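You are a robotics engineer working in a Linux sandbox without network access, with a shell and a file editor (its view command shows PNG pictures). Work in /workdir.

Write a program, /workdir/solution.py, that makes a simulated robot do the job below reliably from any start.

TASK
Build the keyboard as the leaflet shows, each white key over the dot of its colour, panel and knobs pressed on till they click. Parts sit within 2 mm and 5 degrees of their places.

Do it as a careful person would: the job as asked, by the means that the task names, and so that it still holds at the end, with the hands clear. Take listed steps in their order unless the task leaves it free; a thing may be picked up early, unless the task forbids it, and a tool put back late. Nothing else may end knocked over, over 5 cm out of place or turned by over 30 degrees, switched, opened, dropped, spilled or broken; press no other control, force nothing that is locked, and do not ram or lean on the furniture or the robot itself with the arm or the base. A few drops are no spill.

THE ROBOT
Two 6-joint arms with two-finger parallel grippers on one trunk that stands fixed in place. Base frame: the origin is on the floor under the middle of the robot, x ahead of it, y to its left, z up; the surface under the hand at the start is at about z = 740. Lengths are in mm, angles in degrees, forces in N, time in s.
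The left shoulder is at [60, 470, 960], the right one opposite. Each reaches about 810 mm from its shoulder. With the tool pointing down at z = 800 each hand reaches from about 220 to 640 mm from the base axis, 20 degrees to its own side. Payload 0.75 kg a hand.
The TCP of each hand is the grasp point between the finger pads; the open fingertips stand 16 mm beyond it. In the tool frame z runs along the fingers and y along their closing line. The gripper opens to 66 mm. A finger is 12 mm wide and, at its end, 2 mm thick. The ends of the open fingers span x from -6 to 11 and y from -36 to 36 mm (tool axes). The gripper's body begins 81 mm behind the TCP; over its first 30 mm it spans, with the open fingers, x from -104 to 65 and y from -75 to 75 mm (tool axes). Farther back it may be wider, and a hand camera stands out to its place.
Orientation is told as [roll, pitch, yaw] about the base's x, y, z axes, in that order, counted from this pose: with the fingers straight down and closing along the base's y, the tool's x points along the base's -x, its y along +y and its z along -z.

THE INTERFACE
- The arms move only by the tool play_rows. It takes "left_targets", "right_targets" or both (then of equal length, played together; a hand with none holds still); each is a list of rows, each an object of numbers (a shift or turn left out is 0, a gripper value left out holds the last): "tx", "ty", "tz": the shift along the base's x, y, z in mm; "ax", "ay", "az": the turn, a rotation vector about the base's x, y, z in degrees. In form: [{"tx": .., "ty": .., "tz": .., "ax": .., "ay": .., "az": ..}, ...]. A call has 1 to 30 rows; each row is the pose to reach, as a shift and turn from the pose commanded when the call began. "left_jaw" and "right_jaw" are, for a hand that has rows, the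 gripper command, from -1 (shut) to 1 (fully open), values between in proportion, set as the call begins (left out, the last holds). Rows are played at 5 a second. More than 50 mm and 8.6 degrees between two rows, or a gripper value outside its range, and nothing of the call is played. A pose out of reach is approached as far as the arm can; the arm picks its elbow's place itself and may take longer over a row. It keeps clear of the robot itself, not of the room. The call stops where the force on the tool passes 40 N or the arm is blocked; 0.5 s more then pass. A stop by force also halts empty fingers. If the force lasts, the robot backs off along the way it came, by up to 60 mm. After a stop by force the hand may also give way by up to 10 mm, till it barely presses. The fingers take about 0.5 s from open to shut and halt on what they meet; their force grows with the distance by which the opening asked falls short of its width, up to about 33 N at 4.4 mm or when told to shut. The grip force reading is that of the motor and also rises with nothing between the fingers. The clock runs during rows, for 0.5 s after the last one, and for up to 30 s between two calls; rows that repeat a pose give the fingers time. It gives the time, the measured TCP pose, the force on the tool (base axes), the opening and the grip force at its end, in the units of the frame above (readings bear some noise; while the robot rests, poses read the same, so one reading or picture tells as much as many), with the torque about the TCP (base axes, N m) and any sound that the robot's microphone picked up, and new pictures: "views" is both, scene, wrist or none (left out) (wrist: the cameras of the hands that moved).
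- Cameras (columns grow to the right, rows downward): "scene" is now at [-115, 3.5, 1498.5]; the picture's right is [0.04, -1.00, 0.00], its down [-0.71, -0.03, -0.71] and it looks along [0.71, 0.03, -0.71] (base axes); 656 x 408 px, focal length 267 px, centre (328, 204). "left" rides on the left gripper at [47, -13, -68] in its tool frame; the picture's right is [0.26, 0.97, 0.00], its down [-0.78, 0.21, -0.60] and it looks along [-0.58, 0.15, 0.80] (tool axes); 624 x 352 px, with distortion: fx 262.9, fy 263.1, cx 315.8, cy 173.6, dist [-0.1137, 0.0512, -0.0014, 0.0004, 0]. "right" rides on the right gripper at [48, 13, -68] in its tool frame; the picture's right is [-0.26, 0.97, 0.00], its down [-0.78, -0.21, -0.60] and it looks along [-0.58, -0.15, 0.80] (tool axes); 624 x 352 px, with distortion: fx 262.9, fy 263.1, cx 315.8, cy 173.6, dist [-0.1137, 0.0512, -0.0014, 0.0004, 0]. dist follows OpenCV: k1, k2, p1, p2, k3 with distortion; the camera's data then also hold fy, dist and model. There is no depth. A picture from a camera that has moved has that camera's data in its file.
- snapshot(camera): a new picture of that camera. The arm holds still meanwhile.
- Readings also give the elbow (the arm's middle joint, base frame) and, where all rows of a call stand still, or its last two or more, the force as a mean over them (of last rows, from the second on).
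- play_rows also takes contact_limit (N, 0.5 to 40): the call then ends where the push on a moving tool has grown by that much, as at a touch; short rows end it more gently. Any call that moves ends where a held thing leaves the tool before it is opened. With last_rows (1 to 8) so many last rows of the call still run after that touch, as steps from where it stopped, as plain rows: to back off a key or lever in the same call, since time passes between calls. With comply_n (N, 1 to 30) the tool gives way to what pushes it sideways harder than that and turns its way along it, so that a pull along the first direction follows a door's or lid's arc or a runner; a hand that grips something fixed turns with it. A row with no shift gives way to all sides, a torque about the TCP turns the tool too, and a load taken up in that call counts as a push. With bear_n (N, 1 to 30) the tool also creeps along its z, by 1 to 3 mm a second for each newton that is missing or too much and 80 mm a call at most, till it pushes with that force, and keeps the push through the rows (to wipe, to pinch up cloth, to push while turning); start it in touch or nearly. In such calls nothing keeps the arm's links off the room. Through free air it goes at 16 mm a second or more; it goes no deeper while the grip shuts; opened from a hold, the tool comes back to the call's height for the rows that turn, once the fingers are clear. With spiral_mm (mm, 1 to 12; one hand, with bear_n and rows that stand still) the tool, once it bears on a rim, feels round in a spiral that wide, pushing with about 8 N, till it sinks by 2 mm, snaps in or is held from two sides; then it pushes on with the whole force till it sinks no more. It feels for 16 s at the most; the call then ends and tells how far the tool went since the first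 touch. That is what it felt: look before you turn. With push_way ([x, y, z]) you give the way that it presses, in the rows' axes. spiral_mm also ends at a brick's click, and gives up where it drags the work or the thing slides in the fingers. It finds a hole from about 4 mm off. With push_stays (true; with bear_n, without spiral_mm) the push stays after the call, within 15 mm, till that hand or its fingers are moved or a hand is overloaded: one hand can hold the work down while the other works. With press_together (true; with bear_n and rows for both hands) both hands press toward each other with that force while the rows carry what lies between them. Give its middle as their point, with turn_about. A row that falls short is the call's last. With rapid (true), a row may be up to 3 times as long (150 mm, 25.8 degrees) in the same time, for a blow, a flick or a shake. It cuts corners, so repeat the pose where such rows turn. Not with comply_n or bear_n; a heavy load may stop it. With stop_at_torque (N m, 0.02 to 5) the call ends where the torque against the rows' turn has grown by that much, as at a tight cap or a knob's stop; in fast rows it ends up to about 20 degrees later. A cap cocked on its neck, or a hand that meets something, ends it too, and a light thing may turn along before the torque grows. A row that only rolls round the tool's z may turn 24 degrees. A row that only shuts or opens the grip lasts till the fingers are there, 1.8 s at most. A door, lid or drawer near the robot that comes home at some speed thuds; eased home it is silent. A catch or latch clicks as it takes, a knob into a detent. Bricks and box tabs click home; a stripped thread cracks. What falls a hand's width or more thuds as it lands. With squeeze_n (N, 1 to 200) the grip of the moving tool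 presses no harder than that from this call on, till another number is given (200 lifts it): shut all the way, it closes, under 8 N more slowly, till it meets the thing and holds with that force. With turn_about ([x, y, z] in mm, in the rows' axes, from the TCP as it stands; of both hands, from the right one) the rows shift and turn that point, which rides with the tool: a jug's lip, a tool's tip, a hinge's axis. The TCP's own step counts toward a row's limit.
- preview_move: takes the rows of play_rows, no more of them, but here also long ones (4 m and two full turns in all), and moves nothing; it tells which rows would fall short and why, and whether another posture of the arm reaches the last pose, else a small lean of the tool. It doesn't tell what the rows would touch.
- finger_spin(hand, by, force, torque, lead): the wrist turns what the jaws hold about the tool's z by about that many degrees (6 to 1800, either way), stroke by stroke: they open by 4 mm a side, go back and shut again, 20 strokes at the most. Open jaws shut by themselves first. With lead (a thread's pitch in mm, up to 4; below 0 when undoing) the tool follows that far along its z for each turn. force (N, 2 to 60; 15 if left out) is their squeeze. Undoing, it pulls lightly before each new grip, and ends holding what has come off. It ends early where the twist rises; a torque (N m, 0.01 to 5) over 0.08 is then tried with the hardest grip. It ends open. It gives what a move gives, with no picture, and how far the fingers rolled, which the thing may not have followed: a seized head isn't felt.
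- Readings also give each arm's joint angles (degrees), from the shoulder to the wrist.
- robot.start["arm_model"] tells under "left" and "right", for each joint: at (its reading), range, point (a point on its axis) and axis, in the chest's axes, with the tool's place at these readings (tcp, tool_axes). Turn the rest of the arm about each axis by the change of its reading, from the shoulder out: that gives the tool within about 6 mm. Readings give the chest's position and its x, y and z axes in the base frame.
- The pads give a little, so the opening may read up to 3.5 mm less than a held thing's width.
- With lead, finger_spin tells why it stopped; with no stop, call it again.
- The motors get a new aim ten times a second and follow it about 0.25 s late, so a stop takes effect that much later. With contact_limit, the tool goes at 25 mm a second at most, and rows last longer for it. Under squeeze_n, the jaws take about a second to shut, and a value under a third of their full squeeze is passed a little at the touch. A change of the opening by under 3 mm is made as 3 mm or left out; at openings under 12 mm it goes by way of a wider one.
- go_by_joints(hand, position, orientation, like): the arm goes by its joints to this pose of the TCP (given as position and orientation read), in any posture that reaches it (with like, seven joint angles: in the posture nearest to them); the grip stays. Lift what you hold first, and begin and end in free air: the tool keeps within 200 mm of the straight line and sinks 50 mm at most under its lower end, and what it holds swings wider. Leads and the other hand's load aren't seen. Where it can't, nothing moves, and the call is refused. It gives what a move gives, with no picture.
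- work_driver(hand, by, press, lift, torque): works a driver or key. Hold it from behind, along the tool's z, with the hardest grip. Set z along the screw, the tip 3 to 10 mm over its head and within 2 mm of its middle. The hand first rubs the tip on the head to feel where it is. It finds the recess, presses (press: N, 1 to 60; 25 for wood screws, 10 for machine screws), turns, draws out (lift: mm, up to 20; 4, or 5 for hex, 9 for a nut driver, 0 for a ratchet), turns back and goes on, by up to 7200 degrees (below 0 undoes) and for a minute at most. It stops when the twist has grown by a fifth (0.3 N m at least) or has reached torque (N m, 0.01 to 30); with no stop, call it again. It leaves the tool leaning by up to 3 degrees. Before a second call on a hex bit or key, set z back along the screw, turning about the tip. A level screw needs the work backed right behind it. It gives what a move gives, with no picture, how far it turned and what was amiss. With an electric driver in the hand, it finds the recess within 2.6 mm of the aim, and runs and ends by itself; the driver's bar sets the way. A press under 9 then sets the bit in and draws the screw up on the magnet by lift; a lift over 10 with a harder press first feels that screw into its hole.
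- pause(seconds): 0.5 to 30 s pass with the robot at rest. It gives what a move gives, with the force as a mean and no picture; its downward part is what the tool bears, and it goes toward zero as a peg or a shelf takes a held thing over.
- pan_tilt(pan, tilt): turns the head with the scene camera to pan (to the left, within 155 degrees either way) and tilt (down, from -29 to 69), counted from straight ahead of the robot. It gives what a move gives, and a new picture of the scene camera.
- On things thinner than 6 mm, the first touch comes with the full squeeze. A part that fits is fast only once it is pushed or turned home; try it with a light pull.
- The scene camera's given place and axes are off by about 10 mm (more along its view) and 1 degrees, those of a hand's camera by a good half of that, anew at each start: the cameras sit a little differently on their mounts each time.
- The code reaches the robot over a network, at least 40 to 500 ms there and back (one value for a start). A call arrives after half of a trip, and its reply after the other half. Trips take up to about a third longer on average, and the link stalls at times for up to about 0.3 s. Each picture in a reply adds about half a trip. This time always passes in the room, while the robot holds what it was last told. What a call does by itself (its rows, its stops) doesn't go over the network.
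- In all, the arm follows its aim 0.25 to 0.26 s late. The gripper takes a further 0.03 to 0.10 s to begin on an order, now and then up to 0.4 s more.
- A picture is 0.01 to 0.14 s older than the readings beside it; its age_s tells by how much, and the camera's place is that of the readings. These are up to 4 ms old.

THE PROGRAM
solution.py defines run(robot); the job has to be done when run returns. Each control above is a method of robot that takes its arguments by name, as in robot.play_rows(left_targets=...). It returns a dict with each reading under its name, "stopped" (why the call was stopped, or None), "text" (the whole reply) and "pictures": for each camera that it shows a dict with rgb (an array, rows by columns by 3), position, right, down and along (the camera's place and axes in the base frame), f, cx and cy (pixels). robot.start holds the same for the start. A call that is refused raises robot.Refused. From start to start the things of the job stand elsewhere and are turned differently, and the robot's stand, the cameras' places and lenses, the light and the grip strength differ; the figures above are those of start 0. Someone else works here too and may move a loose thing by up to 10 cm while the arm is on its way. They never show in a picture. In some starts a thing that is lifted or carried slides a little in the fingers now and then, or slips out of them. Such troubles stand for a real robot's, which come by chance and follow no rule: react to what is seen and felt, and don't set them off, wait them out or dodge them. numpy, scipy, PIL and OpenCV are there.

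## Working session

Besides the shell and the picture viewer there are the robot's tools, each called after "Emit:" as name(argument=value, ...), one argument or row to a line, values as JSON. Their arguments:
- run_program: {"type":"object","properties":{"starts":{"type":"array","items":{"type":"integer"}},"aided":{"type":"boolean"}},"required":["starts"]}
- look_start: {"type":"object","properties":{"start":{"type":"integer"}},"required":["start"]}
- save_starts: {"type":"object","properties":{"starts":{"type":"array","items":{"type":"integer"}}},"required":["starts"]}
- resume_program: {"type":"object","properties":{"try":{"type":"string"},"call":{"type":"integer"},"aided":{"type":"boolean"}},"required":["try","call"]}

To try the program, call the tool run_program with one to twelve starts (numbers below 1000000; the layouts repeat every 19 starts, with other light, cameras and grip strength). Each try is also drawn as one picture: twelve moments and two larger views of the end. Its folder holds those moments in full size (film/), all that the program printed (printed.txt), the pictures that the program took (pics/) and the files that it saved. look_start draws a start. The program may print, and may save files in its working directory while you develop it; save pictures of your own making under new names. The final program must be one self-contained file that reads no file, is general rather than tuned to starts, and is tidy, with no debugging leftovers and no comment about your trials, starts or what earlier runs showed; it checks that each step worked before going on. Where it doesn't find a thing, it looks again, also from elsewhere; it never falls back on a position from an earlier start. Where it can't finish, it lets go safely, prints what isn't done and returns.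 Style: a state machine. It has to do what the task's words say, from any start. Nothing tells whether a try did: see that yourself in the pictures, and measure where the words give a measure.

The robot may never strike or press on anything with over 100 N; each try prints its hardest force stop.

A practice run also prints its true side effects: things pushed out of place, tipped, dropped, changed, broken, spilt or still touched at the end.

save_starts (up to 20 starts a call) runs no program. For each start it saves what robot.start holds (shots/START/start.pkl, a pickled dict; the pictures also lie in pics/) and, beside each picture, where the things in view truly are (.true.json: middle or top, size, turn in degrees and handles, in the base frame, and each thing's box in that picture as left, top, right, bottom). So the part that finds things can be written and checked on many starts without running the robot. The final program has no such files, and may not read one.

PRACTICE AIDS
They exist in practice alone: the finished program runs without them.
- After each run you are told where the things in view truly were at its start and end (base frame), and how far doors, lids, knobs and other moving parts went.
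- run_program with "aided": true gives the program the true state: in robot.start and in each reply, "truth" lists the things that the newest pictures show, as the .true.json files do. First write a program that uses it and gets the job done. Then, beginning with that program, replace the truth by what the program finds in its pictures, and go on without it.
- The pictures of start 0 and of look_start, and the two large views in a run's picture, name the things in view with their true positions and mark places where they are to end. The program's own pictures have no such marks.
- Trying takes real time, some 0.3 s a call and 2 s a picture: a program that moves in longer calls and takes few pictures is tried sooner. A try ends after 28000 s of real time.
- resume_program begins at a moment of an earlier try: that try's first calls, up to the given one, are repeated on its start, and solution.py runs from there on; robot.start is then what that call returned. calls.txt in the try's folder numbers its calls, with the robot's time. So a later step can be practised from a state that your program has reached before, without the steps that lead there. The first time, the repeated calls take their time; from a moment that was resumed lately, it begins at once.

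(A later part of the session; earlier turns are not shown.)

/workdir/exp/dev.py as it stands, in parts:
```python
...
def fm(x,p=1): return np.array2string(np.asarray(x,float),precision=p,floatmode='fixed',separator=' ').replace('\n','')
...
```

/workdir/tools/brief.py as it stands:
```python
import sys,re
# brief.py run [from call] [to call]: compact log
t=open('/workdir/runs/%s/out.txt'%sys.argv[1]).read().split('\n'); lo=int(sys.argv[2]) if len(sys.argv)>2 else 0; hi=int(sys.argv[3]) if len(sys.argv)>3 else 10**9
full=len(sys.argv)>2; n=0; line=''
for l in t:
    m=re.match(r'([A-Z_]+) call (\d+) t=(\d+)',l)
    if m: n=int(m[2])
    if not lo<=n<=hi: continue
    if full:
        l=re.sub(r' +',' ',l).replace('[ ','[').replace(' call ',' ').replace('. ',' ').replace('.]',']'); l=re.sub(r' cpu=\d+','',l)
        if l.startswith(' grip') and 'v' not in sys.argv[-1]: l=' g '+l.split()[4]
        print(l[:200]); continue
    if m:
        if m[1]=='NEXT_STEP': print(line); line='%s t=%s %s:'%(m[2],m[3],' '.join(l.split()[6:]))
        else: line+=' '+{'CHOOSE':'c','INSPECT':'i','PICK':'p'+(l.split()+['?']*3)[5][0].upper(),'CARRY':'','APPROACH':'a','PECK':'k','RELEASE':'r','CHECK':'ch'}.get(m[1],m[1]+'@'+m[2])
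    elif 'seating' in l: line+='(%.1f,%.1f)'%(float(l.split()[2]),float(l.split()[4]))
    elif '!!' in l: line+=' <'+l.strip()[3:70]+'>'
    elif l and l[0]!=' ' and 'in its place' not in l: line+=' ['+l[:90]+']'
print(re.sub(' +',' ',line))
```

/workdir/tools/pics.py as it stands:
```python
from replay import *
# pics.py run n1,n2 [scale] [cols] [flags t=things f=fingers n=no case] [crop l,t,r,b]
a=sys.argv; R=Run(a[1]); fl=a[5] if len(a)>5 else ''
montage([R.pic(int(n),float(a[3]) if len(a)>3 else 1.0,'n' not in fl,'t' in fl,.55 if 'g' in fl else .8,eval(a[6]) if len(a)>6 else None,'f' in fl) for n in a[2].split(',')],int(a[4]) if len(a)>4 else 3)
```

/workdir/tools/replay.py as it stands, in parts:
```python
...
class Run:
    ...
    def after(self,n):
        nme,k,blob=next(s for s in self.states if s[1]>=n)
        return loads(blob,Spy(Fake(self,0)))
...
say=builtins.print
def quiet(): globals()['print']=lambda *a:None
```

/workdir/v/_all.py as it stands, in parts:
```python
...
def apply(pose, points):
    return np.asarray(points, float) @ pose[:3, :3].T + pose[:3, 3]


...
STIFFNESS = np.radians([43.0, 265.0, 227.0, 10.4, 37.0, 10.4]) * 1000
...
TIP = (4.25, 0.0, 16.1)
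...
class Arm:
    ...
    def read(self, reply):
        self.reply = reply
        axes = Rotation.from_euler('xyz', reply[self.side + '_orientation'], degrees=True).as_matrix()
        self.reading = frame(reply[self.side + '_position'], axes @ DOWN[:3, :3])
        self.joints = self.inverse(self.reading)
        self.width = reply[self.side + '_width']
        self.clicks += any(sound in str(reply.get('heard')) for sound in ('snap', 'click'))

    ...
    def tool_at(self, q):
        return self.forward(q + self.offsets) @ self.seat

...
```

```bash
cd /workdir; python3 tools/brief.py 018_start14 80 190 | cut -c1-190
```

```text
PECK 80 t=241 right panel
 sink 83 drop 8.3 lag 0.8 miss [-0.51 0.00 0.83] [-0.2 0.0 -0.1] q [28 60 40 22 72 113] F [1.2, 0.7, 1.8]
 held 83 share 0.80 change [-0.1 -0.1 -0.1 0.0 0.8 0.3]
 case 83 [-0.44 -0.29 -0.08 0.10 -0.02 -0.04]
 seating aside 0.87 rise 16.58 [-0.32 0.38 15.50 -0.85 -0.20 0.36]
RELEASE 84 t=248 right panel
 g 61.0
PRESS 86 t=252 right panel
 sink 90 drop 20.2 lag 3.2 miss [0.65 1.51 3.15] [-0.1 0.1 0.2] q [37 59 52 29 35 140] F [-6.5, -6.0, 6.2]
 press 91 10 F [5.0, 5.6, 11.5] moved [-2.27 -1.88 -0.30] dq [0.28 -0.45 0.39 -2.34 0.48 0.15] cmd [-0.16 2.36 1.02 -0.61 1.42 -0.32]
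 press 92 16 F [2.7, 4.8, 15.2] moved [-3.37 -3.43 -0.21] dq [0.38 -0.44 -0.15 -3.86 1.78 0.52] cmd [-0.26 3.24 2.19 -0.50 1.19 -0.70]
 !! 93 heard: snap
 press 93 22 F [6.5, 7.7, 21.0] moved [-4.41 -5.16 -1.48] dq [0.57 -0.52 0.02 -4.90 2.12 0.59] cmd [-0.45 4.20 2.62 -0.48 1.95 -0.80]
 press 94 0 F [-2.3, -1.7, -0.7] moved [1.44 1.38 4.72] dq [0.04 0.08 -1.10 -0.46 0.93 0.50] cmd [0.09 -0.08 1.10 0.46 -0.93 -0.67]
CHECK 95 t=269 right panel
 g 65.9
 case 96 [-1.70 0.39 -1.74 0.30 0.37 -0.05]
 seating aside 1.56 rise 3.33 [1.17 -0.64 2.98 -0.27 -0.06 0.20]
 seating aside 1.56 rise 3.33 [1.17 -0.64 2.98 -0.27 -0.06 0.20]
 seated 96 True 0.89 n178 x1.02
panel is in its place
NEXT_STEP 96 t=270 right knob 2
CHOOSE 96 t=270 right knob 2
 -> right knob [58 -147 -12 -0 -0 0] cost 0.6 fit 0.4 site [0.0 0.0 10.8] lean 38 open 32
INSPECT 96 t=270 right knob 2
 observe 97 right gone: [] new: []
 measure 97 98 True knob [-0.2 -1.9 1.8 -0.0 0.5 -0.0] at [58.2 -148.7 -10.5 -0.0 -0.0 0.0]
 -> right knob [58 -149 -11 -0 -0 0] cost 0.6 fit 0.4 site [0.0 0.0 10.8] lean 38 open 32
PICK 98 t=280 right knob 2
 sink 101 drop 11.0 lag -0.3 miss [0.40 0.95 -0.26] [0.3 0.1 0.0] q [20 40 98 63 36 76] F [-3.9, -1.9, 3.8]
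 g 17.8
 held 103 share 0.85 change [0.2 0.3 -0.4 -0.1 0.1 -0.0]
CARRY 103 t=290 right knob 2
APPROACH 103 t=290 right knob 2
 held 104 share 0.80 change [-0.1 0.0 -0.0 -0.0 0.1 0.0]
 case 104 [3.96 0.94 0.61 -0.03 -0.25 0.98]
PECK 104 t=293 right knob 2
 sink 108 drop 6.2 lag 2.8 miss [-0.63 -0.10 2.76] [0.1 0.5 0.1] q [32 58 48 36 51 120] F [-7.4, -5.0, 6.2]
 held 108 share 0.76 change [0.0 -0.0 0.0 0.0 -0.0 -0.0]
 case 108 [-0.04 0.12 -0.00 0.05 0.02 0.01]
 seating aside 0.59 rise 10.11 [-0.56 -0.10 10.11 0.51 -0.04 -0.01]
PECK 109 t=302 right knob 2
 sink 113 drop 6.2 lag -1.7 miss [-1.10 0.12 -1.67] [0.1 0.0 0.2] q [32 59 47 36 51 120] F [-4.4, -3.4, 2.8]
 held 113 share 0.79 change [-0.0 -0.0 -0.0 -0.0 0.1 0.0]
 case 113 [-0.40 -0.37 0.11 -0.03 -0.11 -0.06]
 seating aside 0.84 rise 5.26 [-0.63 0.62 5.26 0.07 0.36 -0.04]
RELEASE 114 t=311 right knob 2
 press 115 6 F [6.3, 8.8, 6.2] moved [-0.37 -0.55 -0.31] dq [0.39 -0.18 -0.10 -2.03 0.01 -0.07] cmd [-0.26 1.45 1.04 -1.04 0.78 -0.10]
 press 116 11 F [6.3, 10.0, 11.1] moved [0.06 -1.29 -0.33] dq [0.65 -0.12 -0.58 -3.74 0.35 0.23] cmd [-0.52 2.12 2.01 -1.52 1.01 -0.41]
 press 117 16 F [10.0, 13.7, 14.1] moved [-0.47 -2.92 -1.01] dq [0.92 -0.50 0.08 -5.05 0.06 0.67] cmd [-0.79 3.21 1.83 -1.84 1.98 -0.86]
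 !! 118 stopped in row 4 (right hand): the held thing left the tool; the commanded pose is now the measured one
 press 119 0 F [0.4, 0.1, -0.8] moved [-0.11 0.22 1.81] dq [0.20 -0.06 -0.36 -0.83 0.43 0.70] cmd [-0.07 0.06 0.36 0.83 -0.43 -0.87]
 g 25.9
PRESS 121 t=321 right knob 2
 sink 127 drop 11.8 lag 4.2 miss [0.63 0.34 4.24] [0.1 0.2 0.2] q [35 55 52 22 44 145] F [-3.7, -2.2, 6.8]
 press 128 6 F [1.6, 2.3, 7.1] moved [-1.29 -1.60 -0.39] dq [0.13 -0.18 0.12 -1.05 0.47 -0.17] cmd [0.00 1.45 0.84 -0.68 0.66 -0.00]
 press 129 11 F [1.0, 2.7, 12.8] moved [-2.09 -2.51 -0.49] dq [0.24 -0.14 -0.21 -1.93 1.20 -0.15] cmd [-0.11 2.14 1.68 -1.04 0.71 -0.02]
 press 130 16 F [3.4, 4.4, 18.2] moved [-3.74 -5.86 -1.99] dq [0.32 -0.23 -0.18 -3.09 2.17 0.25] cmd [-0.19 2.94 2.15 -0.88 0.51 -0.44]
 press 131 22 F [5.6, 6.6, 15.1] moved [-8.85 -12.88 -17.48] dq [0.44 0.59 0.52 -4.32 2.89 0.34] cmd [-0.31 2.97 2.01 -0.39 0.60 -0.55]
 press 132 28 F [4.6, 7.7, 26.0] moved [-4.57 -5.45 -0.27] dq [0.67 -0.37 -0.00 -3.50 2.12 0.16] cmd [-0.54 4.71 3.02 -0.96 1.80 -0.39]
 press 133 0 F [-5.0, -3.9, -0.1] moved [1.26 0.73 1.67] dq [0.05 0.05 -0.38 -0.25 0.08 0.15] cmd [0.08 -0.05 0.38 0.25 -0.08 -0.32]
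PRESS 134 t=345 right knob 2
 sink 137 drop 11.8 lag 4.1 miss [0.84 1.69 4.13] [-0.1 0.4 0.1] q [35 55 52 22 43 145] F [-6.1, -5.9, 6.4]
 press 138 6 F [0.0, 0.7, 6.9] moved [-0.80 -1.00 -0.29] dq [0.14 0.02 -0.29 -1.13 0.67 -0.21] cmd [-0.01 1.26 1.26 -0.58 0.46 0.03]
 press 139 11 F [9.0, 8.1, 11.7] moved [-1.54 -1.79 -0.52] dq [0.37 -0.06 -0.35 -2.41 1.01 0.06] cmd [-0.25 2.06 1.82 -0.52 0.92 -0.23]
 press 140 16 F [6.0, 7.1, 15.9] moved [-3.59 -3.94 -0.81] dq [0.53 -0.44 0.19 -3.28 1.38 0.34] cmd [-0.40 3.16 1.79 -0.53 1.35 -0.54]
 press 141 22 F [10.6, 10.3, 21.3] moved [-5.13 -7.49 -3.19] dq [0.40 -0.30 0.07 -3.36 2.52 0.26] cmd [-0.28 3.88 2.48 -1.00 1.12 -0.47]
 !! 142 stopped in row 3 (right hand): the force on the tool passed its limit at 40 N (the readings are from after the stop); the commanded pose is now the measured one
 press 143 0 F [-0.9, -1.1, -0.7] moved [0.46 0.80 1.66] dq [0.12 -0.02 -0.28 -0.36 0.14 0.46] cmd [0.01 0.02 0.28 0.36 -0.14 -0.63]
PRESS 144 t=362 right knob 2
 sink 147 drop 11.8 lag 4.0 miss [0.89 1.07 4.05] [-0.3 0.3 0.1] q [35 55 53 22 43 145] F [-7.8, -5.8, 6.1]
 press 148 6 F [0.7, 2.0, 7.2] moved [-0.45 -1.08 -0.23] dq [0.17 -0.08 -0.07 -1.26 0.33 0.04] cmd [-0.04 1.35 1.03 -0.42 0.81 -0.22]
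 press 149 11 F [5.7, 7.1, 10.7] moved [-2.28 -2.60 -0.48] dq [0.25 -0.23 -0.02 -1.95 1.07 -0.24] cmd [-0.13 2.23 1.50 -0.90 0.88 0.06]
 press 150 16 F [10.0, 9.7, 14.5] moved [-3.01 -4.19 -0.79] dq [0.39 -0.47 0.36 -2.83 1.11 -0.08] cmd [-0.27 3.19 1.61 -0.95 1.63 -0.11]
 press 151 22 F [0.5, 2.1, 19.9] moved [-4.90 -9.35 -4.33] dq [0.31 -0.33 0.24 -3.67 2.57 0.21] cmd [-0.19 3.90 2.32 -0.77 1.08 -0.42]
 press 152 28 F [5.2, 8.6, 20.4] moved [-8.40 -10.75 -14.34] dq [0.48 0.75 -0.15 -3.64 3.32 0.10] cmd [-0.35 3.64 3.25 -0.79 1.01 -0.34]
 press 153 0 F [-4.5, -2.6, -1.7] moved [1.42 1.46 2.88] dq [0.01 0.04 -0.55 0.03 0.17 -0.11] cmd [0.12 -0.04 0.55 -0.03 -0.17 -0.06]
CHECK 154 t=379 right knob 2
 g 65.9
 case 155 [-1.09 -0.81 -0.65 -0.04 0.21 -0.13]
 seating aside 0.22 rise 0.85 [0.04 0.06 0.85 -0.91 0.54 -0.00]
 seating aside 0.22 rise 0.85 [0.04 0.06 0.85 -0.91 0.54 -0.00]
 seated 155 True 0.89 n36 x1.02
 case 157 [-1.51 -0.82 -0.34 0.05 0.16 -0.22]
 seating aside 0.95 rise 1.25 [0.02 -0.78 1.25 1.21 0.37 0.00]
 seating aside 0.95 rise 1.25 [0.02 -0.78 1.25 1.21 0.37 0.00]
 seated 157 True 0.90 n53 x0.98
knob 2 is in its place
NEXT_STEP 157 t=393 left knob 3
CHOOSE 157 t=393 left knob 3
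 -> right knob [-3 -266 -13 0 -0 0] cost 0.3 fit 0.1 site [0.0 0.0 10.8] lean 28 open 32
INSPECT 158 t=399 right knob 3
 observe 160 right gone: [] new: []
 measure 160 161 True knob [0.4 -2.0 2.3 -0.1 0.2 -0.0] at [-1.6 -265.3 -10.5 -0.0 -0.0 0.0]
 -> right knob [-2 -265 -11 -0 -0 0] cost 0.3 fit 0.1 site [0.0 0.0 10.8] lean 28 open 32
PICK 161 t=412 right knob 3
 sink 165 drop 11.0 lag 0.1 miss [0.85 0.66 0.14] [-0.0 0.0 -0.1] q [11 28 117 53 33 73] F [-4.4, -0.7, 2.8]
 g 17.8
 held 167 share 0.88 change [-0.1 0.4 -0.1 -0.1 0.0 0.0]
CARRY 167 t=423 right knob 3
APPROACH 167 t=423 right knob 3
 held 168 share 0.83 change [0.4 -0.0 0.0 0.0 0.0 -0.0]
 case 168 [3.09 -0.35 0.43 -0.15 -0.35 0.88]
PECK 168 t=427 right knob 3
 sink 171 drop 6.2 lag 2.3 miss [0.18 0.94 2.29] [0.1 0.3 -0.1] q [29 54 52 26 58 123] F [-6.9, -6.1, 6.4]
 held 171 share 0.89 change [0.0 0.0 -0.2 -0.0 -0.0 -0.0]
 case 171 [0.34 0.46 0.03 0.05 -0.03 -0.02]
 seating aside 0.64 rise 9.36 [-0.11 0.66 9.36 0.28 -0.02 0.18]
RELEASE 172 t=434 right knob 3
 press 173 6 F [2.9, 3.9, 2.4] moved [-1.42 -1.44 -2.07] dq [0.37 -0.05 0.06 -1.72 0.21 0.06] cmd [-0.25 1.27 0.84 -0.79 0.50 -0.23]
 press 174 11 F [2.0, 6.2, 5.9] moved [-2.58 -3.50 -5.33] dq [0.53 -0.06 0.47 -2.65 0.11 -0.20] cmd [-0.40 1.96 0.88 -1.59 1.04 0.02]
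 press 175 16 F [14.5, 13.7, 13.1] moved [-0.47 -2.11 -1.58] dq [0.84 -0.10 -0.19 -3.71 0.23 0.46] cmd [-0.71 2.67 1.98 -1.76 1.37 -0.65]
 press 176 22 F [9.0, 12.5, 15.7] moved [-0.43 -1.90 -0.63] dq [0.94 -0.21 -0.04 -3.92 0.15 0.40] cmd [-0.82 3.59 2.38 -2.30 2.07 -0.61]
 press 177 28 F [15.6, 15.4, 19.5] moved [-0.81 -4.53 -2.97] dq [0.91 -0.11 0.21 -4.36 0.32 0.48] cmd [-0.78 4.30 2.66 -1.78 2.55 -0.73]
 press 178 0 F [-7.2, -5.7, -4.9] moved [0.79 1.12 0.66] dq [0.13 0.52 -1.22 -0.36 0.91 0.46] cmd [0.00 -0.51 1.22 0.36 -0.91 -0.63]
 g 25.9
PRESS 180 t=446 right knob 3
 sink 183 drop 11.8 lag 3.8 miss [2.07 2.57 3.79] [-0.1 0.7 -0.1] q [31 51 58 20 49 143] F [-5.1, -3.9, 7.0]
 press 184 6 F [-6.0, -3.0, 4.7] moved [-0.88 -1.33 0.03] dq [0.18 -0.04 -0.23 -1.22 0.65 -0.19] cmd [-0.05 1.26 1.15 -0.43 0.30 0.02]
 press 185 11 F [0.3, 2.3, 10.0] moved [-1.56 -1.73 0.09] dq [0.37 -0.03 -0.44 -2.08 1.10 -0.17] cmd [-0.25 1.93 1.84 -0.69 0.50 -0.01]
 !! 186 heard: snap
 press 186 16 F [2.6, 5.4, 13.4] moved [-2.58 -3.88 -1.43] dq [0.35 0.02 -0.39 -2.41 1.58 -0.21] cmd [-0.22 2.58 2.26 -1.17 0.63 0.02]
 press 187 0 F [-5.2, -2.5, -0.2] moved [1.20 2.07 3.06] dq [0.06 0.10 -0.71 0.08 0.33 -0.05] cmd [0.07 -0.10 0.71 -0.08 -0.33 -0.12]
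CHECK 188 t=460 right knob 3
 g 65.9
 case 189 [-3.01 -2.44 0.03 -0.47 0.01 -0.96]
 seating aside 0.77 rise -2.06 [-0.16 -0.46 -2.06 1.79 -1.08 -0.00]
 seating aside 0.77 rise -2.06 [-0.16 -0.46 -2.06 1.79 -1.08 -0.00]
 seated 189 True 0.88 n35 x1.12
knob 3 is in its place
NEXT_STEP 189 t=462 right 
FINISH 189 t=462 right 
END 190 t=469
```

```bash
cd /workdir; python3 tools/brief.py 018_start17 40 97 | cut -c1-190; cd tools; python3 pics.py 018_start17 56,57,66,69,75,82,84,85,87 1.0 3
```

```text
CARRY 40 t=145 right panel
APPROACH 40 t=145 right panel
 held 41 share 0.81 change [0.1 -0.1 0.2 0.0 -0.2 -0.1]
 case 41 [0.16 -0.49 0.14 0.04 -0.21 0.03]
PECK 41 t=149 right panel
 sink 44 drop 8.3 lag -0.4 miss [-0.63 -0.04 -0.37] [-0.1 -0.2 0.0] q [31 57 48 23 63 115] F [4.0, 1.3, 2.3]
 held 44 share 0.82 change [-0.0 0.0 -0.0 0.0 0.0 0.0]
 case 44 [-0.44 0.33 -0.48 -0.06 0.15 -0.13]
 seating aside 0.45 rise 16.30 [-0.32 -0.19 16.12 -0.16 -0.19 0.06]
RELEASE 45 t=157 right panel
 g 60.6
PRESS 47 t=160 right panel
 sink 50 drop 20.2 lag 3.3 miss [0.92 2.05 3.34] [0.1 0.6 0.0] q [37 56 51 12 47 152] F [-0.3, -1.2, 6.7]
 press 51 10 F [8.2, 7.8, 9.5] moved [-1.14 -1.11 -0.03] dq [0.32 -0.15 0.01 -1.55 0.41 -0.01] cmd [-0.19 1.97 1.31 -0.84 1.14 -0.15]
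 press 52 16 F [9.0, 9.5, 14.3] moved [-2.45 -2.36 -0.45] dq [0.51 -0.32 0.25 -2.48 0.66 -0.22] cmd [-0.38 2.99 1.64 -0.96 1.70 0.05]
 press 53 22 F [14.2, 15.1, 20.2] moved [-2.90 -2.93 -0.32] dq [0.57 -0.31 0.14 -2.74 1.03 0.06] cmd [-0.44 3.81 2.32 -1.20 2.13 -0.24]
 !! 54 heard: snap
 press 54 27 F [16.1, 15.4, 20.4] moved [-4.77 -4.74 -1.05] dq [0.65 -0.38 0.28 -3.05 1.66 0.17] cmd [-0.52 4.57 2.64 -0.75 2.10 -0.37]
 press 55 0 F [-3.2, -2.2, -1.7] moved [-0.24 -0.09 0.49] dq [0.01 -0.03 -0.06 -0.02 0.18 -0.09] cmd [0.12 0.03 0.06 0.02 -0.18 -0.08]
CHECK 56 t=177 right panel
 g 65.5
 case 57 [0.08 -0.10 0.50 0.01 0.02 0.00]
 seating aside 0.53 rise 1.19 [0.23 0.09 1.12 -0.04 0.09 0.23]
 seating aside 0.53 rise 1.19 [0.23 0.09 1.12 -0.04 0.09 0.23]
 seated 57 True 0.89 n162 x1.00
panel is in its place
NEXT_STEP 57 t=178 right knob 1
CHOOSE 57 t=178 right knob 1
 -> right knob [147 -344 -13 0 -0 0] cost 0.4 fit 0.3 site [0.0 0.0 10.8] lean 33 open 32
INSPECT 57 t=178 right knob 1
 observe 58 right gone: [] new: []
 measure 58 59 True knob [-0.4 -0.3 2.8 -0.0 0.2 -0.0] at [147.0 -344.6 -10.5 -0.0 -0.0 0.1]
 -> right knob [147 -345 -11 -0 -0 0] cost 0.4 fit 0.3 site [0.0 0.0 10.8] lean 33 open 32
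PICK 59 t=187 right knob 1
 sink 62 drop 11.0 lag -0.7 miss [0.20 -0.31 -0.74] [0.1 0.2 0.0] q [-6 43 89 42 44 84] F [-6.0, 0.8, 2.8]
 g 18.0
 held 64 share 0.84 change [0.2 0.5 0.5 -0.1 0.1 0.0]
CARRY 64 t=197 right knob 1
APPROACH 64 t=197 right knob 1
 held 65 share 0.79 change [-0.1 -0.0 0.1 -0.0 0.0 0.0]
 case 65 [-0.06 -0.41 0.16 -0.14 -0.06 0.02]
PECK 65 t=202 right knob 1
 sink 69 drop 6.2 lag 3.1 miss [1.27 1.11 3.12] [-0.1 0.2 0.1] q [39 55 52 15 43 152] F [0.5, -0.3, 8.3]
 held 69 share 0.79 change [0.2 0.0 -0.3 -0.0 0.0 0.0]
 case 69 [0.14 0.35 -0.01 -0.05 -0.02 -0.05]
 seating aside 1.58 rise 10.10 [1.20 1.07 10.10 0.19 -0.08 -0.06]
PECK 70 t=211 right knob 1
 sink 73 drop 6.2 lag -0.8 miss [-0.51 0.13 -0.77] [0.2 -0.2 0.1] q [39 55 52 15 43 152] F [0.4, -1.4, 2.4]
 held 73 share 0.79 change [0.1 -0.0 -0.1 0.0 0.0 0.0]
 case 73 [-0.24 -0.54 0.36 -0.01 0.03 0.01]
 seating aside 0.75 rise 6.19 [-0.27 0.70 6.19 -0.06 0.26 0.04]
RELEASE 74 t=218 right knob 1
 press 75 6 F [2.7, 3.1, 3.3] moved [-0.94 -1.03 -1.26] dq [0.19 0.03 -0.11 -1.19 0.43 0.11] cmd [-0.06 1.23 1.06 -0.37 0.68 -0.28]
 press 76 11 F [10.8, 10.9, 7.3] moved [-0.75 -0.94 -0.17] dq [0.22 -0.06 -0.12 -1.33 0.43 -0.29] cmd [-0.09 2.05 1.56 -1.29 1.44 0.12]
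 press 77 16 F [9.9, 10.5, 11.2] moved [-2.17 -4.29 -1.37] dq [0.27 -0.27 0.16 -2.40 1.11 -0.22] cmd [-0.14 2.98 1.78 -1.13 1.54 0.05]
 !! 78 heard: snap
 press 78 22 F [10.6, 10.7, 13.4] moved [-3.31 -5.48 -2.51] dq [0.35 -0.17 0.00 -2.79 1.73 0.10] cmd [-0.22 3.72 2.52 -1.43 1.78 -0.28]
 press 79 0 F [-11.9, -10.4, -4.8] moved [-0.92 0.09 1.02] dq [-0.00 0.35 -1.16 -0.02 1.59 -0.26] cmd [0.13 -0.35 1.16 0.02 -1.59 0.09]
 g 26.4
CHECK 81 t=228 right knob 1
 g 65.5
 case 82 [-4.18 0.97 0.06 0.08 -0.17 -0.09]
 seating aside 1.54 rise 0.99 [-0.04 -0.98 1.01 4.12 -0.28 0.00]
 seating aside 1.54 rise 0.99 [-0.04 -0.98 1.01 4.12 -0.28 0.00]
 seated 82 False 0.08 n3 x1.77
 case 84 [-3.41 0.58 0.88 -0.31 -0.91 0.27]
 seating aside 2.32 rise 2.53 [0.02 -1.63 2.56 5.09 0.40 -0.00]
 seating aside 2.32 rise 2.53 [0.02 -1.63 2.56 5.09 0.40 -0.00]
 seated 84 False 0.48 n28 x1.77
 case 85 [-2.89 1.31 1.32 -0.35 -1.37 0.37]
 seating aside 2.06 rise 2.12 [0.32 -1.07 2.18 7.18 -0.45 -0.00]
 seating aside 2.06 rise 2.12 [0.32 -1.07 2.18 7.18 -0.45 -0.00]
 seated 85 False 0.44 n26 x1.83
MEND 85 t=243 left knob 1
 seating aside 6.18 rise 1.08 [-4.50 -4.09 1.08 0.92 -0.05 -0.00]
CHOOSE 85 t=243 left knob 1
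 -> right knob [123 55 37 1 -0 0] cost 0.4 fit 0.3 site [0.0 0.0 10.8] lean 34 open 32
INSPECT 86 t=249 right knob 1
 observe 88 right gone: [] new: []
 measure 88 89 True knob [-0.3 0.6 -1.5 -0.7 0.7 -0.0] at [123.1 56.0 35.5 0.1 0.6 0.1]
 -> right knob [123 56 35 0 1 0] cost 0.4 fit 0.3 site [0.0 0.0 10.8] lean 33 open 32
PICK 89 t=260 right knob 1
 sink 92 drop 11.0 lag 0.1 miss [-0.50 1.23 0.12] [0.1 0.2 0.0] q [39 55 55 16 42 151] F [3.4, 1.5, 2.1]
 g 17.7
 held 94 share 0.81 change [-0.1 0.6 0.8 -0.1 -0.1 -0.0]
CARRY 94 t=270 right knob 1
APPROACH 94 t=270 right knob 1
 held 95 share 0.76 change [-0.1 -0.1 0.0 -0.0 -0.0 -0.0]
 case 95 None
RELOCATE 95 t=272 right knob 1
CARRY 96 t=275 right knob 1
APPROACH 96 t=275 right knob 1
 !! 97 stopped in row 6 (right hand): the arm was blocked; the commanded pose is now the measured one
stopped: stopped in row 6 (right hand): the arm was blocked; the commanded pose is now the measured one
BACK_OFF 97 t=277 right knob 1
 !! 98 stopped in row 5 (right hand): the arm was blocked; the commanded pose is now the measured one
stopped: stopped in row 5 (right hand): the arm was blocked; the commanded pose is now the measured one
Traceback (most recent call last):
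  File "/workdir/tools/pics.py", line 4, in <module>
    montage([R.pic(int(n),float(a[3]) if len(a)>3 else 1.0,'n' not in fl,'t' in fl,.55 if 'g' in fl else .8,eval(a[6]) if len(a)>6 else None,'f' in fl) for n in a[2].split(',')],int(a[4]) if len(a)>4 else 3)
             ~~~~~^^^^^^^^^^^^^^^^^^^^^^^^^^^^^^^^^^^^^^^^^^^^^^^^^^^^^^^^^^^^^^^^^^^^^^^^^^^^^^^^^^^^^^^^^^^^^^^^^^^^^^^^^^^^^^^^^^^^^^^^^^^^^^^^^^^^^
  File "/workdir/tools/replay.py", line 45, in pic
    v=self.view(n); b=self.after(n); a=b.arms[v.side=='right']; items=[]
  File "/workdir/tools/replay.py", line 34, in view
    _,side,pose,tool,width=[v for v in self.views if v[0]==n][-1]
                           ~~~~~~~~~~~~~~~~~~~~~~~~~~~~~~~~~~^^^^
IndexError: list index out of range
```

```bash
cd /workdir/tools; python3 pics.py 018_start17 44,57,65,73,82,84,85,89,94 1.0 3
```

```text
(no output)
```

View /workdir/v/a.png

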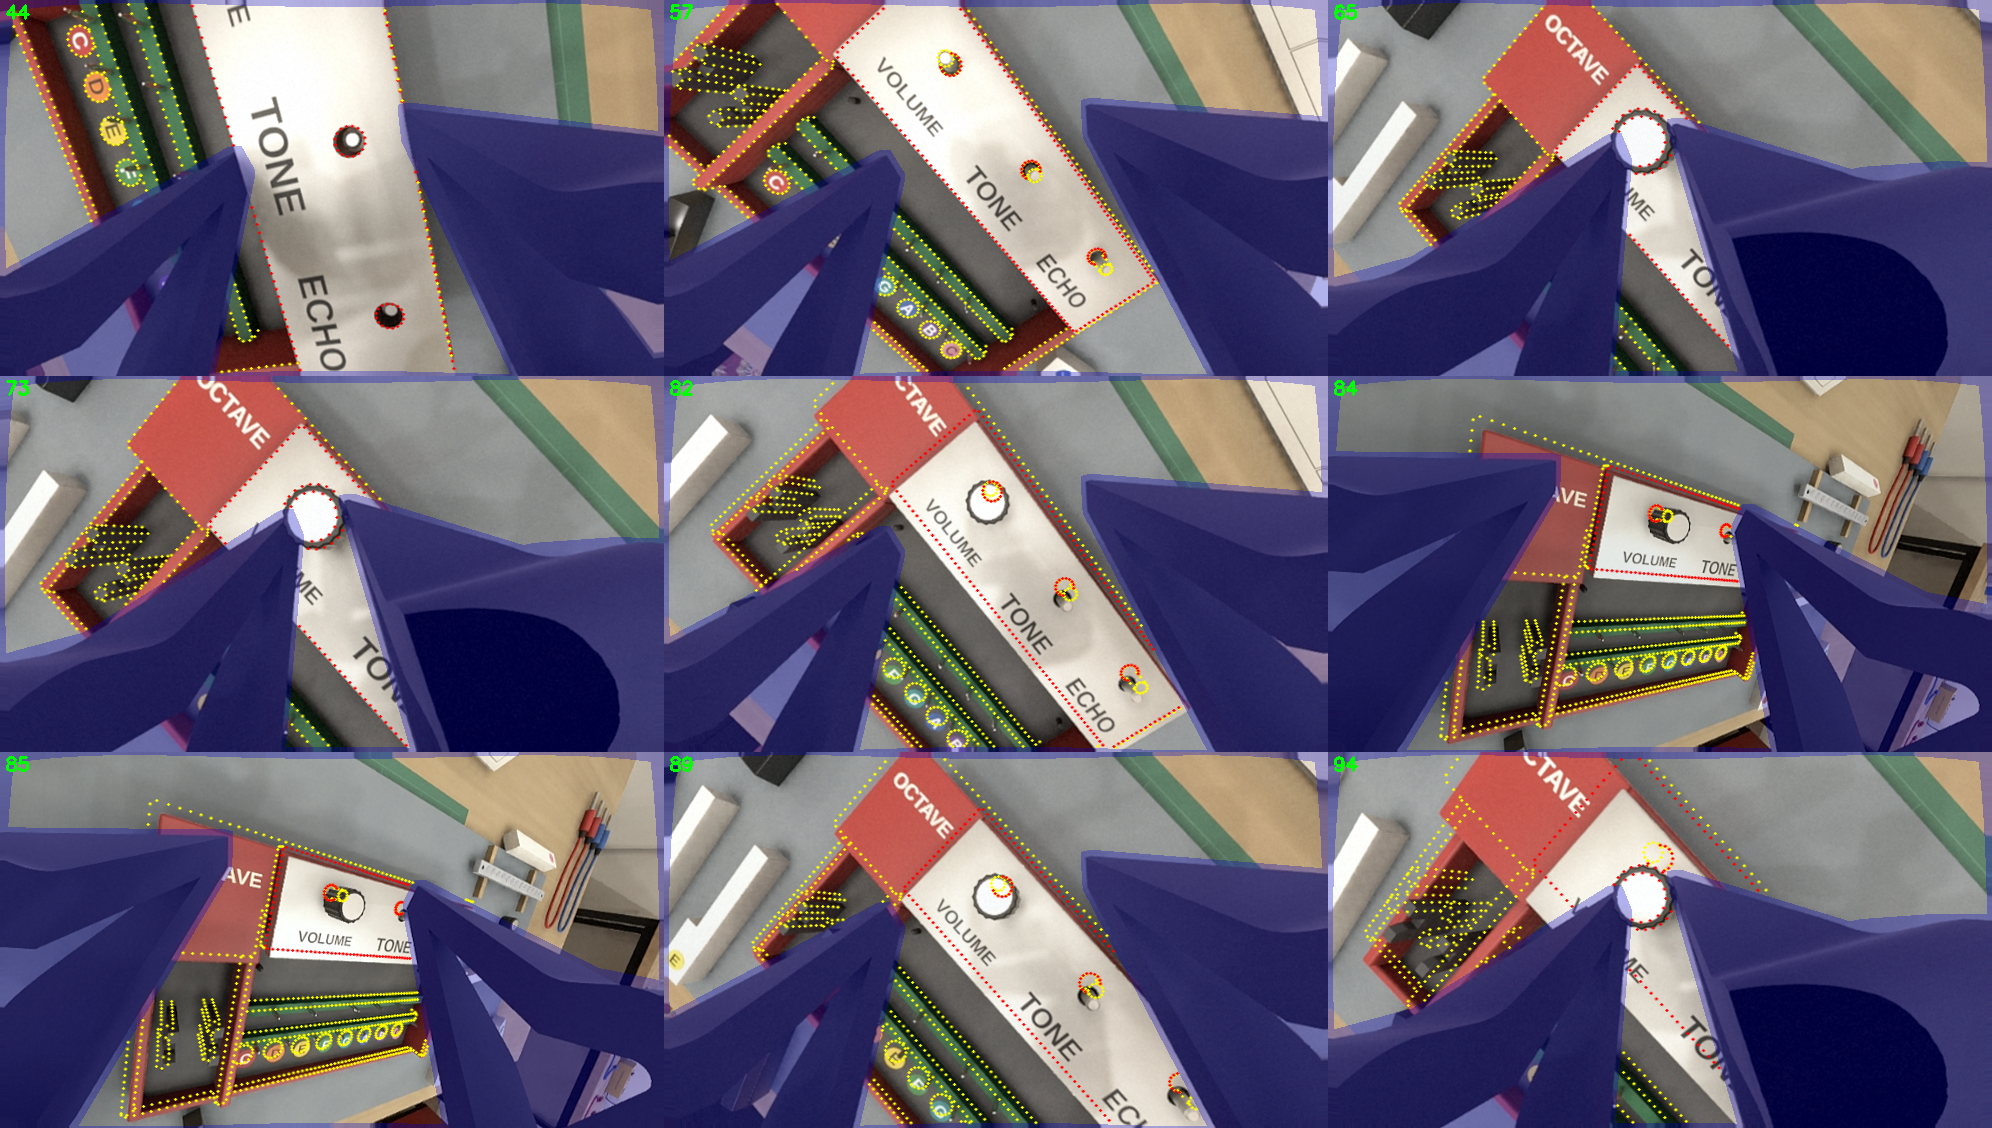

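```bash
cd /workdir/tools; cat > force.py <<'E'
from replay import *
quiet()
import re
for d in sys.argv[1:]:
    R=Run(d); txt=open(R.d+'/out.txt').read()
    for m in re.finditer(r'press (\d+) (\d+) F (\[.*?\]) moved (\[.*?\]) dq (\[.*?\]) cmd (\[.*?\])',txt):
        n=int(m[1]); arr=lambda s: np.array([float(x) for x in re.findall(r'-?\d+\.?\d*',s)])
        b=R.after(n); a=b.arm if 1 else None
        rep=R.calls[n][2]; side='right' if 'right_targets' in R.calls[n][1] else 'left'; a=b.arms[side=='right']; a.read(rep)
        q=a.joints; J=np.array([apply(a.tool_at(q+s),TIP)-apply(a.tool_at(q),TIP) for s in .1*np.eye(6)])/np.radians(.1)
        cmd=arr(m[6]); tau=cmd*STIFFNESS; fr=np.array([.13,1.3,.35,.11,.18,.17])*STIFFNESS
        F=np.linalg.lstsq(J/fr[:,None],tau/fr,rcond=None)[0]
        say(d[4:],n,side[0],m[2],'read',m[3],'F',fm(F),'res',fm((tau-J@F)/fr),'Jz',fm(J[:,2],0),'moved',m[4])
E
python3 force.py 017_start17 018_start17 018_start14 018_start18 | cut -c1-200
```

```text
Traceback (most recent call last):
  File "/workdir/tools/force.py", line 9, in <module>
    rep=R.calls[n][2]; side='right' if 'right_targets' in R.calls[n][1] else 'left'; a=b.arms[side=='right']; a.read(rep)
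                                                                                                              ~~~~~~^^^^^
  File "/workdir/v/_all.py", line 508, in read
    self.clicks += any(sound in str(reply.get('heard')) for sound in ('snap', 'click'))
    ^^^^^^^^^^^
AttributeError: 'Arm' object has no attribute 'clicks'
```

```bash
cd /workdir/tools; sed -i 's/a.read(rep)/a.clicks=0; a.read(rep)/' force.py; python3 force.py 017_start17 018_start17 018_start14 018_start18 | cut -c1-200 | sed 's/start//'
```

```text
17 140 r 6 read [2.0, 3.1, 12.6] F [-1.0 -0.7 -3.4] res [-0.3  1.4  1.2  0.3  0.0  1.7] Jz [   0. -663. -380.   39.  -88.    0.] moved [-0.59 -0.88 -0.15]
17 141 r 12 read [3.6, 4.6, 13.8] F [-2.5 -2.2 -2.9] res [-0.5  2.1  2.4  0.5 -0.0  0.1] Jz [   0. -662. -379.   36.  -88.    0.] moved [-1.68 -1.64 -0.29]
17 142 r 18 read [16.8, 14.8, 20.0] F [-3.8 -3.5 -4.9] res [-0.7  2.5  2.8  0.6  0.0  2.1] Jz [   0. -661. -379.   35.  -88.    0.] moved [-2.11 -1.93 -0.63]
17 143 r 24 read [17.0, 17.7, 26.1] F [-4.0 -4.0 -5.7] res [-1.1  3.1  4.5  1.0 -0.0  2.7] Jz [   0. -660. -377.   32.  -87.    0.] moved [-3.29 -3.40 -1.70]
17 51 r 10 read [8.2, 7.8, 9.5] F [-2.2 -2.0 -2.0] res [-0.5  1.2  2.6  0.4 -0.1 -0.8] Jz [   0. -662. -380.   38.  -88.    0.] moved [-1.14 -1.11 -0.03]
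17 52 r 16 read [9.0, 9.5, 14.3] F [-3.7 -3.5 -1.5] res [-0.8  2.0  3.3  0.7 -0.1  0.5] Jz [   0. -659. -377.   32.  -87.    0.] moved [-2.45 -2.36 -0.45]
17 53 r 22 read [14.2, 15.1, 20.2] F [-3.7 -3.5 -4.7] res [-1.3  2.3  4.3  1.1 -0.1 -1.2] Jz [   0. -655. -374.   25.  -85.    0.] moved [-2.90 -2.93 -0.32]
17 54 r 27 read [16.1, 15.4, 20.4] F [-3.7 -3.3 -4.9] res [-2.4  2.9  5.2  1.9 -0.2 -1.9] Jz [   0. -649. -369.   17.  -81.    0.] moved [-4.77 -4.74 -1.05]
17 55 r 0 read [-3.2, -2.2, -1.7] F [ 0.9  0.9 -1.8] res [ 0.0 -0.1 -0.0 -0.0 -0.0 -0.5] Jz [   0. -648. -369.   17.  -81.    0.] moved [-0.24 -0.09  0.49]
17 75 r 6 read [2.7, 3.1, 3.3] F [-1.6 -1.5 -0.5] res [-0.3  0.8  2.4  0.3 -0.1 -1.6] Jz [   0. -674. -393.   42.  -99.   -0.] moved [-0.94 -1.03 -1.26]
17 76 r 11 read [10.8, 10.9, 7.3] F [-1.9 -1.7 -4.7] res [-0.4  1.0  2.6  0.4 -0.0  0.8] Jz [   0. -673. -392.   39. -100.    0.] moved [-0.75 -0.94 -0.17]
17 77 r 16 read [9.9, 10.5, 11.2] F [-2.2 -2.1 -4.4] res [-0.6  1.7  3.2  0.6 -0.1  0.4] Jz [   0. -669. -388.   34.  -98.    0.] moved [-2.17 -4.29 -1.37]
17 78 r 22 read [10.6, 10.7, 13.4] F [-1.5 -1.4 -8.3] res [-1.1  1.9  4.5  0.9 -0.2 -1.5] Jz [   0. -663. -383.   28.  -94.    0.] moved [-3.31 -5.48 -2.51]
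17 79 r 0 read [-11.9, -10.4, -4.8] F [ 6.0  5.5 -6.0] res [-0.6 -0.7  3.3  0.5 -0.1  0.2] Jz [   0. -663. -381.   29.  -92.    0.] moved [-0.92  0.09  1.02]
14 91 r 10 read [5.0, 5.6, 11.5] F [-5.0 -4.8  1.5] res [-0.2  1.8  2.1  0.3 -0.1 -1.7] Jz [   0. -701. -414.   48. -113.   -0.] moved [-2.27 -1.88 -0.30]
14 92 r 16 read [2.7, 4.8, 15.2] F [-4.0 -3.9  1.0] res [-0.7  2.5  5.5  0.8 -0.3 -3.9] Jz [   0. -697. -410.   43. -114.    0.] moved [-3.37 -3.43 -0.21]
14 93 r 22 read [6.5, 7.7, 21.0] F [-7.0 -6.8  3.4] res [-1.0  3.4  6.6  1.1 -0.3 -4.3] Jz [   0. -691. -405.   36. -114.    0.] moved [-4.41 -5.16 -1.48]
14 94 r 0 read [-2.3, -1.7, -0.7] F [ 2.5  2.5 -0.3] res [-0.5 -0.0  3.7  0.5 -0.3 -4.1] Jz [   0. -693. -407.   36. -114.    0.] moved [1.44 1.38 4.72]
14 115 r 6 read [6.3, 8.8, 6.2] F [-2.0 -2.0 -0.4] res [-0.2  1.0  2.3  0.2 -0.1 -0.4] Jz [   0. -674. -384.   85.  -69.   -0.] moved [-0.37 -0.55 -0.31]
14 116 r 11 read [6.3, 10.0, 11.1] F [-2.4 -2.7 -0.9] res [-0.4  1.4  4.8  0.3 -0.3 -2.2] Jz [   0. -674. -385.   77.  -75.    0.] moved [ 0.06 -1.29 -0.33]
14 117 r 16 read [10.0, 13.7, 14.1] F [-5.2 -5.5  0.3] res [-0.4  2.3  3.9  0.4 -0.3 -4.6] Jz [   0. -673. -385.   64.  -81.    0.] moved [-0.47 -2.92 -1.01]
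14 119 r 0 read [0.4, 0.1, -0.8] F [-0.1 -0.2  3.4] res [-0.3  0.4  1.9  0.2 -0.4 -5.2] Jz [   0. -666. -378.   47.  -81.    1.] moved [-0.11  0.22  1.81]
14 128 r 6 read [1.6, 2.3, 7.1] F [-0.9 -0.7 -2.2] res [-0.2  0.8  1.5  0.2 -0.0  0.0] Jz [   0. -680. -399.   47. -102.   -0.] moved [-1.29 -1.60 -0.39]
14 129 r 11 read [1.0, 2.7, 12.8] F [-0.2 -0.2 -4.2] res [-0.5  1.2  3.5  0.5 -0.1 -0.1] Jz [   0. -677. -397.   44. -101.    0.] moved [-2.09 -2.51 -0.49]
14 130 r 16 read [3.4, 4.4, 18.2] F [ 0.4  0.2 -4.5] res [-0.8  1.8  5.0  0.7 -0.2 -2.6] Jz [   0. -671. -391.   38.  -97.    0.] moved [-3.74 -5.86 -1.99]
14 131 r 22 read [5.6, 6.6, 15.1] F [-1.1 -1.1 -1.4] res [-1.2  2.1  5.0  1.0 -0.3 -3.2] Jz [   0. -656. -375.   28.  -86.    0.] moved [ -8.85 -12.88 -17.48]
14 132 r 28 read [4.6, 7.7, 26.0] F [-2.3 -2.3 -6.7] res [-2.3  2.8  6.2  1.9 -0.2 -2.1] Jz [   0. -649. -369.   19.  -81.    0.] moved [-4.57 -5.45 -0.27]
14 133 r 0 read [-5.0, -3.9, -0.1] F [-0.2  0.0  0.8] res [-0.4  0.0  1.3  0.3 -0.1 -1.9] Jz [   0. -651. -371.   19.  -82.    0.] moved [1.26 0.73 1.67]
14 138 r 6 read [0.0, 0.7, 6.9] F [-0.3 -0.2 -2.3] res [-0.3  0.7  2.9  0.4 -0.1  0.2] Jz [   0. -682. -401.   46. -103.   -0.] moved [-0.80 -1.00 -0.29]
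14 139 r 11 read [9.0, 8.1, 11.7] F [-2.4 -2.3 -0.2] res [-0.6  1.5  4.5  0.6 -0.2 -1.2] Jz [   0. -680. -399.   42. -103.    0.] moved [-1.54 -1.79 -0.52]
14 140 r 16 read [6.0, 7.1, 15.9] F [-4.0 -3.8  1.0] res [-0.9  2.4  4.3  0.8 -0.2 -3.0] Jz [   0. -675. -395.   35. -102.    0.] moved [-3.59 -3.94 -0.81]
14 141 r 22 read [10.6, 10.3, 21.3] F [-0.6 -0.7 -6.2] res [-1.3  2.3  5.2  1.1 -0.2 -2.7] Jz [   0. -666. -387.   28.  -96.    0.] moved [-5.13 -7.49 -3.19]
14 143 r 0 read [-0.9, -1.1, -0.7] F [-0.7 -0.5  2.8] res [-0.4  0.3  1.4  0.3 -0.2 -3.7] Jz [   0. -656. -376.   21.  -88.    0.] moved [0.46 0.80 1.66]
14 148 r 6 read [0.7, 2.0, 7.2] F [-2.1 -1.8 -0.4] res [-0.3  0.9  2.3  0.3 -0.1 -1.2] Jz [   0. -682. -401.   45. -104.   -0.] moved [-0.45 -1.08 -0.23]
14 149 r 11 read [5.7, 7.1, 10.7] F [-1.0 -1.0 -3.2] res [-0.5  1.3  3.1  0.5 -0.1  0.4] Jz [   0. -679. -398.   41. -103.    0.] moved [-2.28 -2.60 -0.48]
14 150 r 16 read [10.0, 9.7, 14.5] F [-3.5 -3.3 -1.8] res [-0.6  2.1  3.2  0.6 -0.1 -0.4] Jz [   0. -674. -395.   36. -102.    0.] moved [-3.01 -4.19 -0.79]
14 151 r 22 read [0.5, 2.1, 19.9] F [-1.0 -0.9 -4.9] res [-1.2  2.4  5.0  1.1 -0.2 -2.4] Jz [   0. -664. -386.   28.  -96.    0.] moved [-4.90 -9.35 -4.33]
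14 152 r 28 read [5.2, 8.6, 20.4] F [ 0.4  0.2 -9.2] res [-2.4  1.8  6.9  1.9 -0.3 -1.9] Jz [   0. -651. -371.   19.  -84.    0.] moved [ -8.40 -10.75 -14.34]
14 153 r 0 read [-4.5, -2.6, -1.7] F [ 1.3  1.3 -3.1] res [-0.3 -0.3  1.1  0.2 -0.1 -0.4] Jz [   0. -653. -373.   20.  -85.    0.] moved [1.42 1.46 2.88]
14 173 r 6 read [2.9, 3.9, 2.4] F [-1.1 -1.2 -0.6] res [-0.2  0.9  1.9  0.2 -0.1 -1.3] Jz [   0. -638. -358.   68.  -57.   -0.] moved [-1.42 -1.44 -2.07]
14 174 r 11 read [2.0, 6.2, 5.9] F [-2.1 -2.1 -1.9] res [-0.2  1.2  1.4  0.2 -0.0  0.3] Jz [   0. -635. -355.   61.  -57.    0.] moved [-2.58 -3.50 -5.33]
14 175 r 16 read [14.5, 13.7, 13.1] F [-3.0 -3.1 -1.6] res [-0.6  1.8  4.4  0.5 -0.3 -3.5] Jz [   0. -634. -355.   50.  -60.    0.] moved [-0.47 -2.11 -1.58]
14 176 r 22 read [9.0, 12.5, 15.7] F [-4.1 -4.0 -4.1] res [-0.9  2.2  4.6  0.7 -0.3 -3.1] Jz [   0. -634. -355.   39.  -62.    0.] moved [-0.43 -1.90 -0.63]
14 177 r 28 read [15.6, 15.4, 19.5] F [-5.2 -4.6 -4.5] res [-1.6  2.7  5.0  1.1 -0.3 -3.7] Jz [   0. -631. -352.   26.  -62.    1.] moved [-0.81 -4.53 -2.97]
14 178 r 0 read [-7.2, -5.7, -4.9] F [ 2.2  1.8 -0.6] res [-0.9 -0.4  3.9  0.7 -0.4 -3.9] Jz [   0. -632. -352.   25.  -62.    1.] moved [0.79 1.12 0.66]
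14 184 r 6 read [-6.0, -3.0, 4.7] F [-0.2 -0.2 -1.8] res [-0.4  0.8  2.7  0.4 -0.1  0.1] Jz [   0. -646. -375.   44.  -83.   -0.] moved [-0.88 -1.33  0.03]
14 185 r 11 read [0.3, 2.3, 10.0] F [-0.5 -0.6 -2.3] res [-0.7  1.2  4.5  0.6 -0.1 -0.0] Jz [   0. -644. -373.   39.  -82.    0.] moved [-1.56 -1.73  0.09]
14 186 r 16 read [2.6, 5.4, 13.4] F [ 0.4  0.2 -6.4] res [-0.9  1.3  4.8  0.8 -0.1  0.1] Jz [   0. -640. -369.   34.  -79.    0.] moved [-2.58 -3.88 -1.43]
14 187 r 0 read [-5.2, -2.5, -0.2] F [ 1.5  1.3 -2.3] res [-0.3 -0.3  1.8  0.2 -0.1 -0.8] Jz [   0. -642. -371.   34.  -80.    0.] moved [1.20 2.07 3.06]
18 108 l 10 read [3.4, -4.2, 8.9] F [-1.0  1.1 -1.4] res [-0.9  1.2  3.9  0.8 -0.2 -1.7] Jz [   0. -665. -382.   27.  -93.    0.] moved [-1.69  1.56  0.03]
18 109 l 16 read [7.7, -8.9, 13.1] F [-1.3  1.3 -6.4] res [-1.1  1.4  3.7  0.9 -0.1 -0.1] Jz [   0. -662. -379.   23.  -90.    0.] moved [-1.67  2.60 -0.58]
18 110 l 22 read [4.3, -7.5, 18.9] F [-1.1  1.1 -6.6] res [-2.4  2.0  5.8  1.9 -0.3 -3.1] Jz [   0. -657. -374.   17.  -86.    0.] moved [-3.29  4.14 -0.56]
18 111 l 27 read [12.1, -14.5, 23.3] F [ -0.2   0.1 -15.5] res [-2.7  1.7  4.4  2.1 -0.2 -1.4] Jz [   0. -651. -370.   12.  -81.    0.] moved [-3.23  4.50 -0.25]
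18 112 l 32 read [15.6, -18.2, 26.9] F [  2.7  -3.0 -29.9] res [-2.7  0.7  3.2  2.0 -0.1 -0.8] Jz [   0. -646. -364.    8.  -75.    0.] moved [-3.82  4.22 -0.51]
18 113 l 0 read [-5.1, 5.1, -0.4] F [ 1.3 -1.5  0.7] res [-2.5  0.2  2.6  1.8 -0.2 -5.5] Jz [   0. -647. -365.    7.  -75.    0.] moved [-1.12 -2.54  3.95]
18 118 l 10 read [8.6, -11.4, 9.5] F [ 0.4 -0.7 -8.3] res [-0.2  0.7  1.5  0.4  0.1  4.1] Jz [   0. -707. -420.   34. -128.   -0.] moved [-1.23  1.60 -0.45]
18 119 l 16 read [12.8, -13.6, 14.9] F [-3.0  3.5 -2.6] res [-0.6  2.2  3.5  0.8 -0.0  0.8] Jz [   0. -702. -416.   32. -126.    0.] moved [-3.64  3.52 -0.02]
18 120 l 22 read [15.0, -16.9, 20.0] F [-5.6  6.6 -0.9] res [-1.0  2.9  5.3  1.3 -0.1 -0.7] Jz [   0. -696. -411.   28. -124.    0.] moved [-3.85  4.52 -0.45]
18 121 l 27 read [15.2, -18.9, 25.0] F [-5.4  6.4 -1.3] res [-1.7  3.5  6.6  1.9 -0.3 -3.9] Jz [   0. -688. -404.   22. -119.    0.] moved [-5.36  6.77 -1.49]
18 122 l 0 read [3.2, -3.1, 0.3] F [ 1.4 -1.8 -4.5] res [ 0.4 -0.2 -2.0 -0.4  0.1  1.9] Jz [   0. -688. -404.   23. -119.    0.] moved [-0.55 -0.06  1.22]
18 152 r 6 read [4.0, 7.1, 6.6] F [-1.4 -1.7 -2.3] res [-0.2  0.7  1.8  0.2 -0.0  0.2] Jz [   0. -675. -387.   62.  -84.   -0.] moved [-0.11 -0.19 -0.20]
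18 153 r 11 read [17.5, 20.6, 8.7] F [-2.6 -3.3 -2.5] res [-0.3  1.3  2.6  0.3 -0.0  1.1] Jz [   0. -674. -387.   57.  -86.    0.] moved [-0.40 -0.91 -0.20]
18 154 r 16 read [10.4, 17.4, 12.3] F [-3.4 -4.4 -2.2] res [-0.6  1.9  3.9  0.5 -0.2 -2.4] Jz [   0. -673. -386.   48.  -88.    0.] moved [-0.66 -2.39 -0.54]
18 155 r 22 read [20.0, 24.4, 16.3] F [-3.4 -4.3 -2.4] res [-1.0  2.5  4.9  0.8 -0.4 -5.8] Jz [   0. -667. -380.   36.  -86.    0.] moved [-1.57 -7.35 -4.60]
18 156 r 0 read [-11.9, -10.4, -4.7] F [ 2.3  2.7 -1.3] res [-0.2  0.0  1.1  0.1 -0.2 -2.9] Jz [   0. -665. -379.   36.  -85.    0.] moved [-1.00 -1.25  1.50]
```

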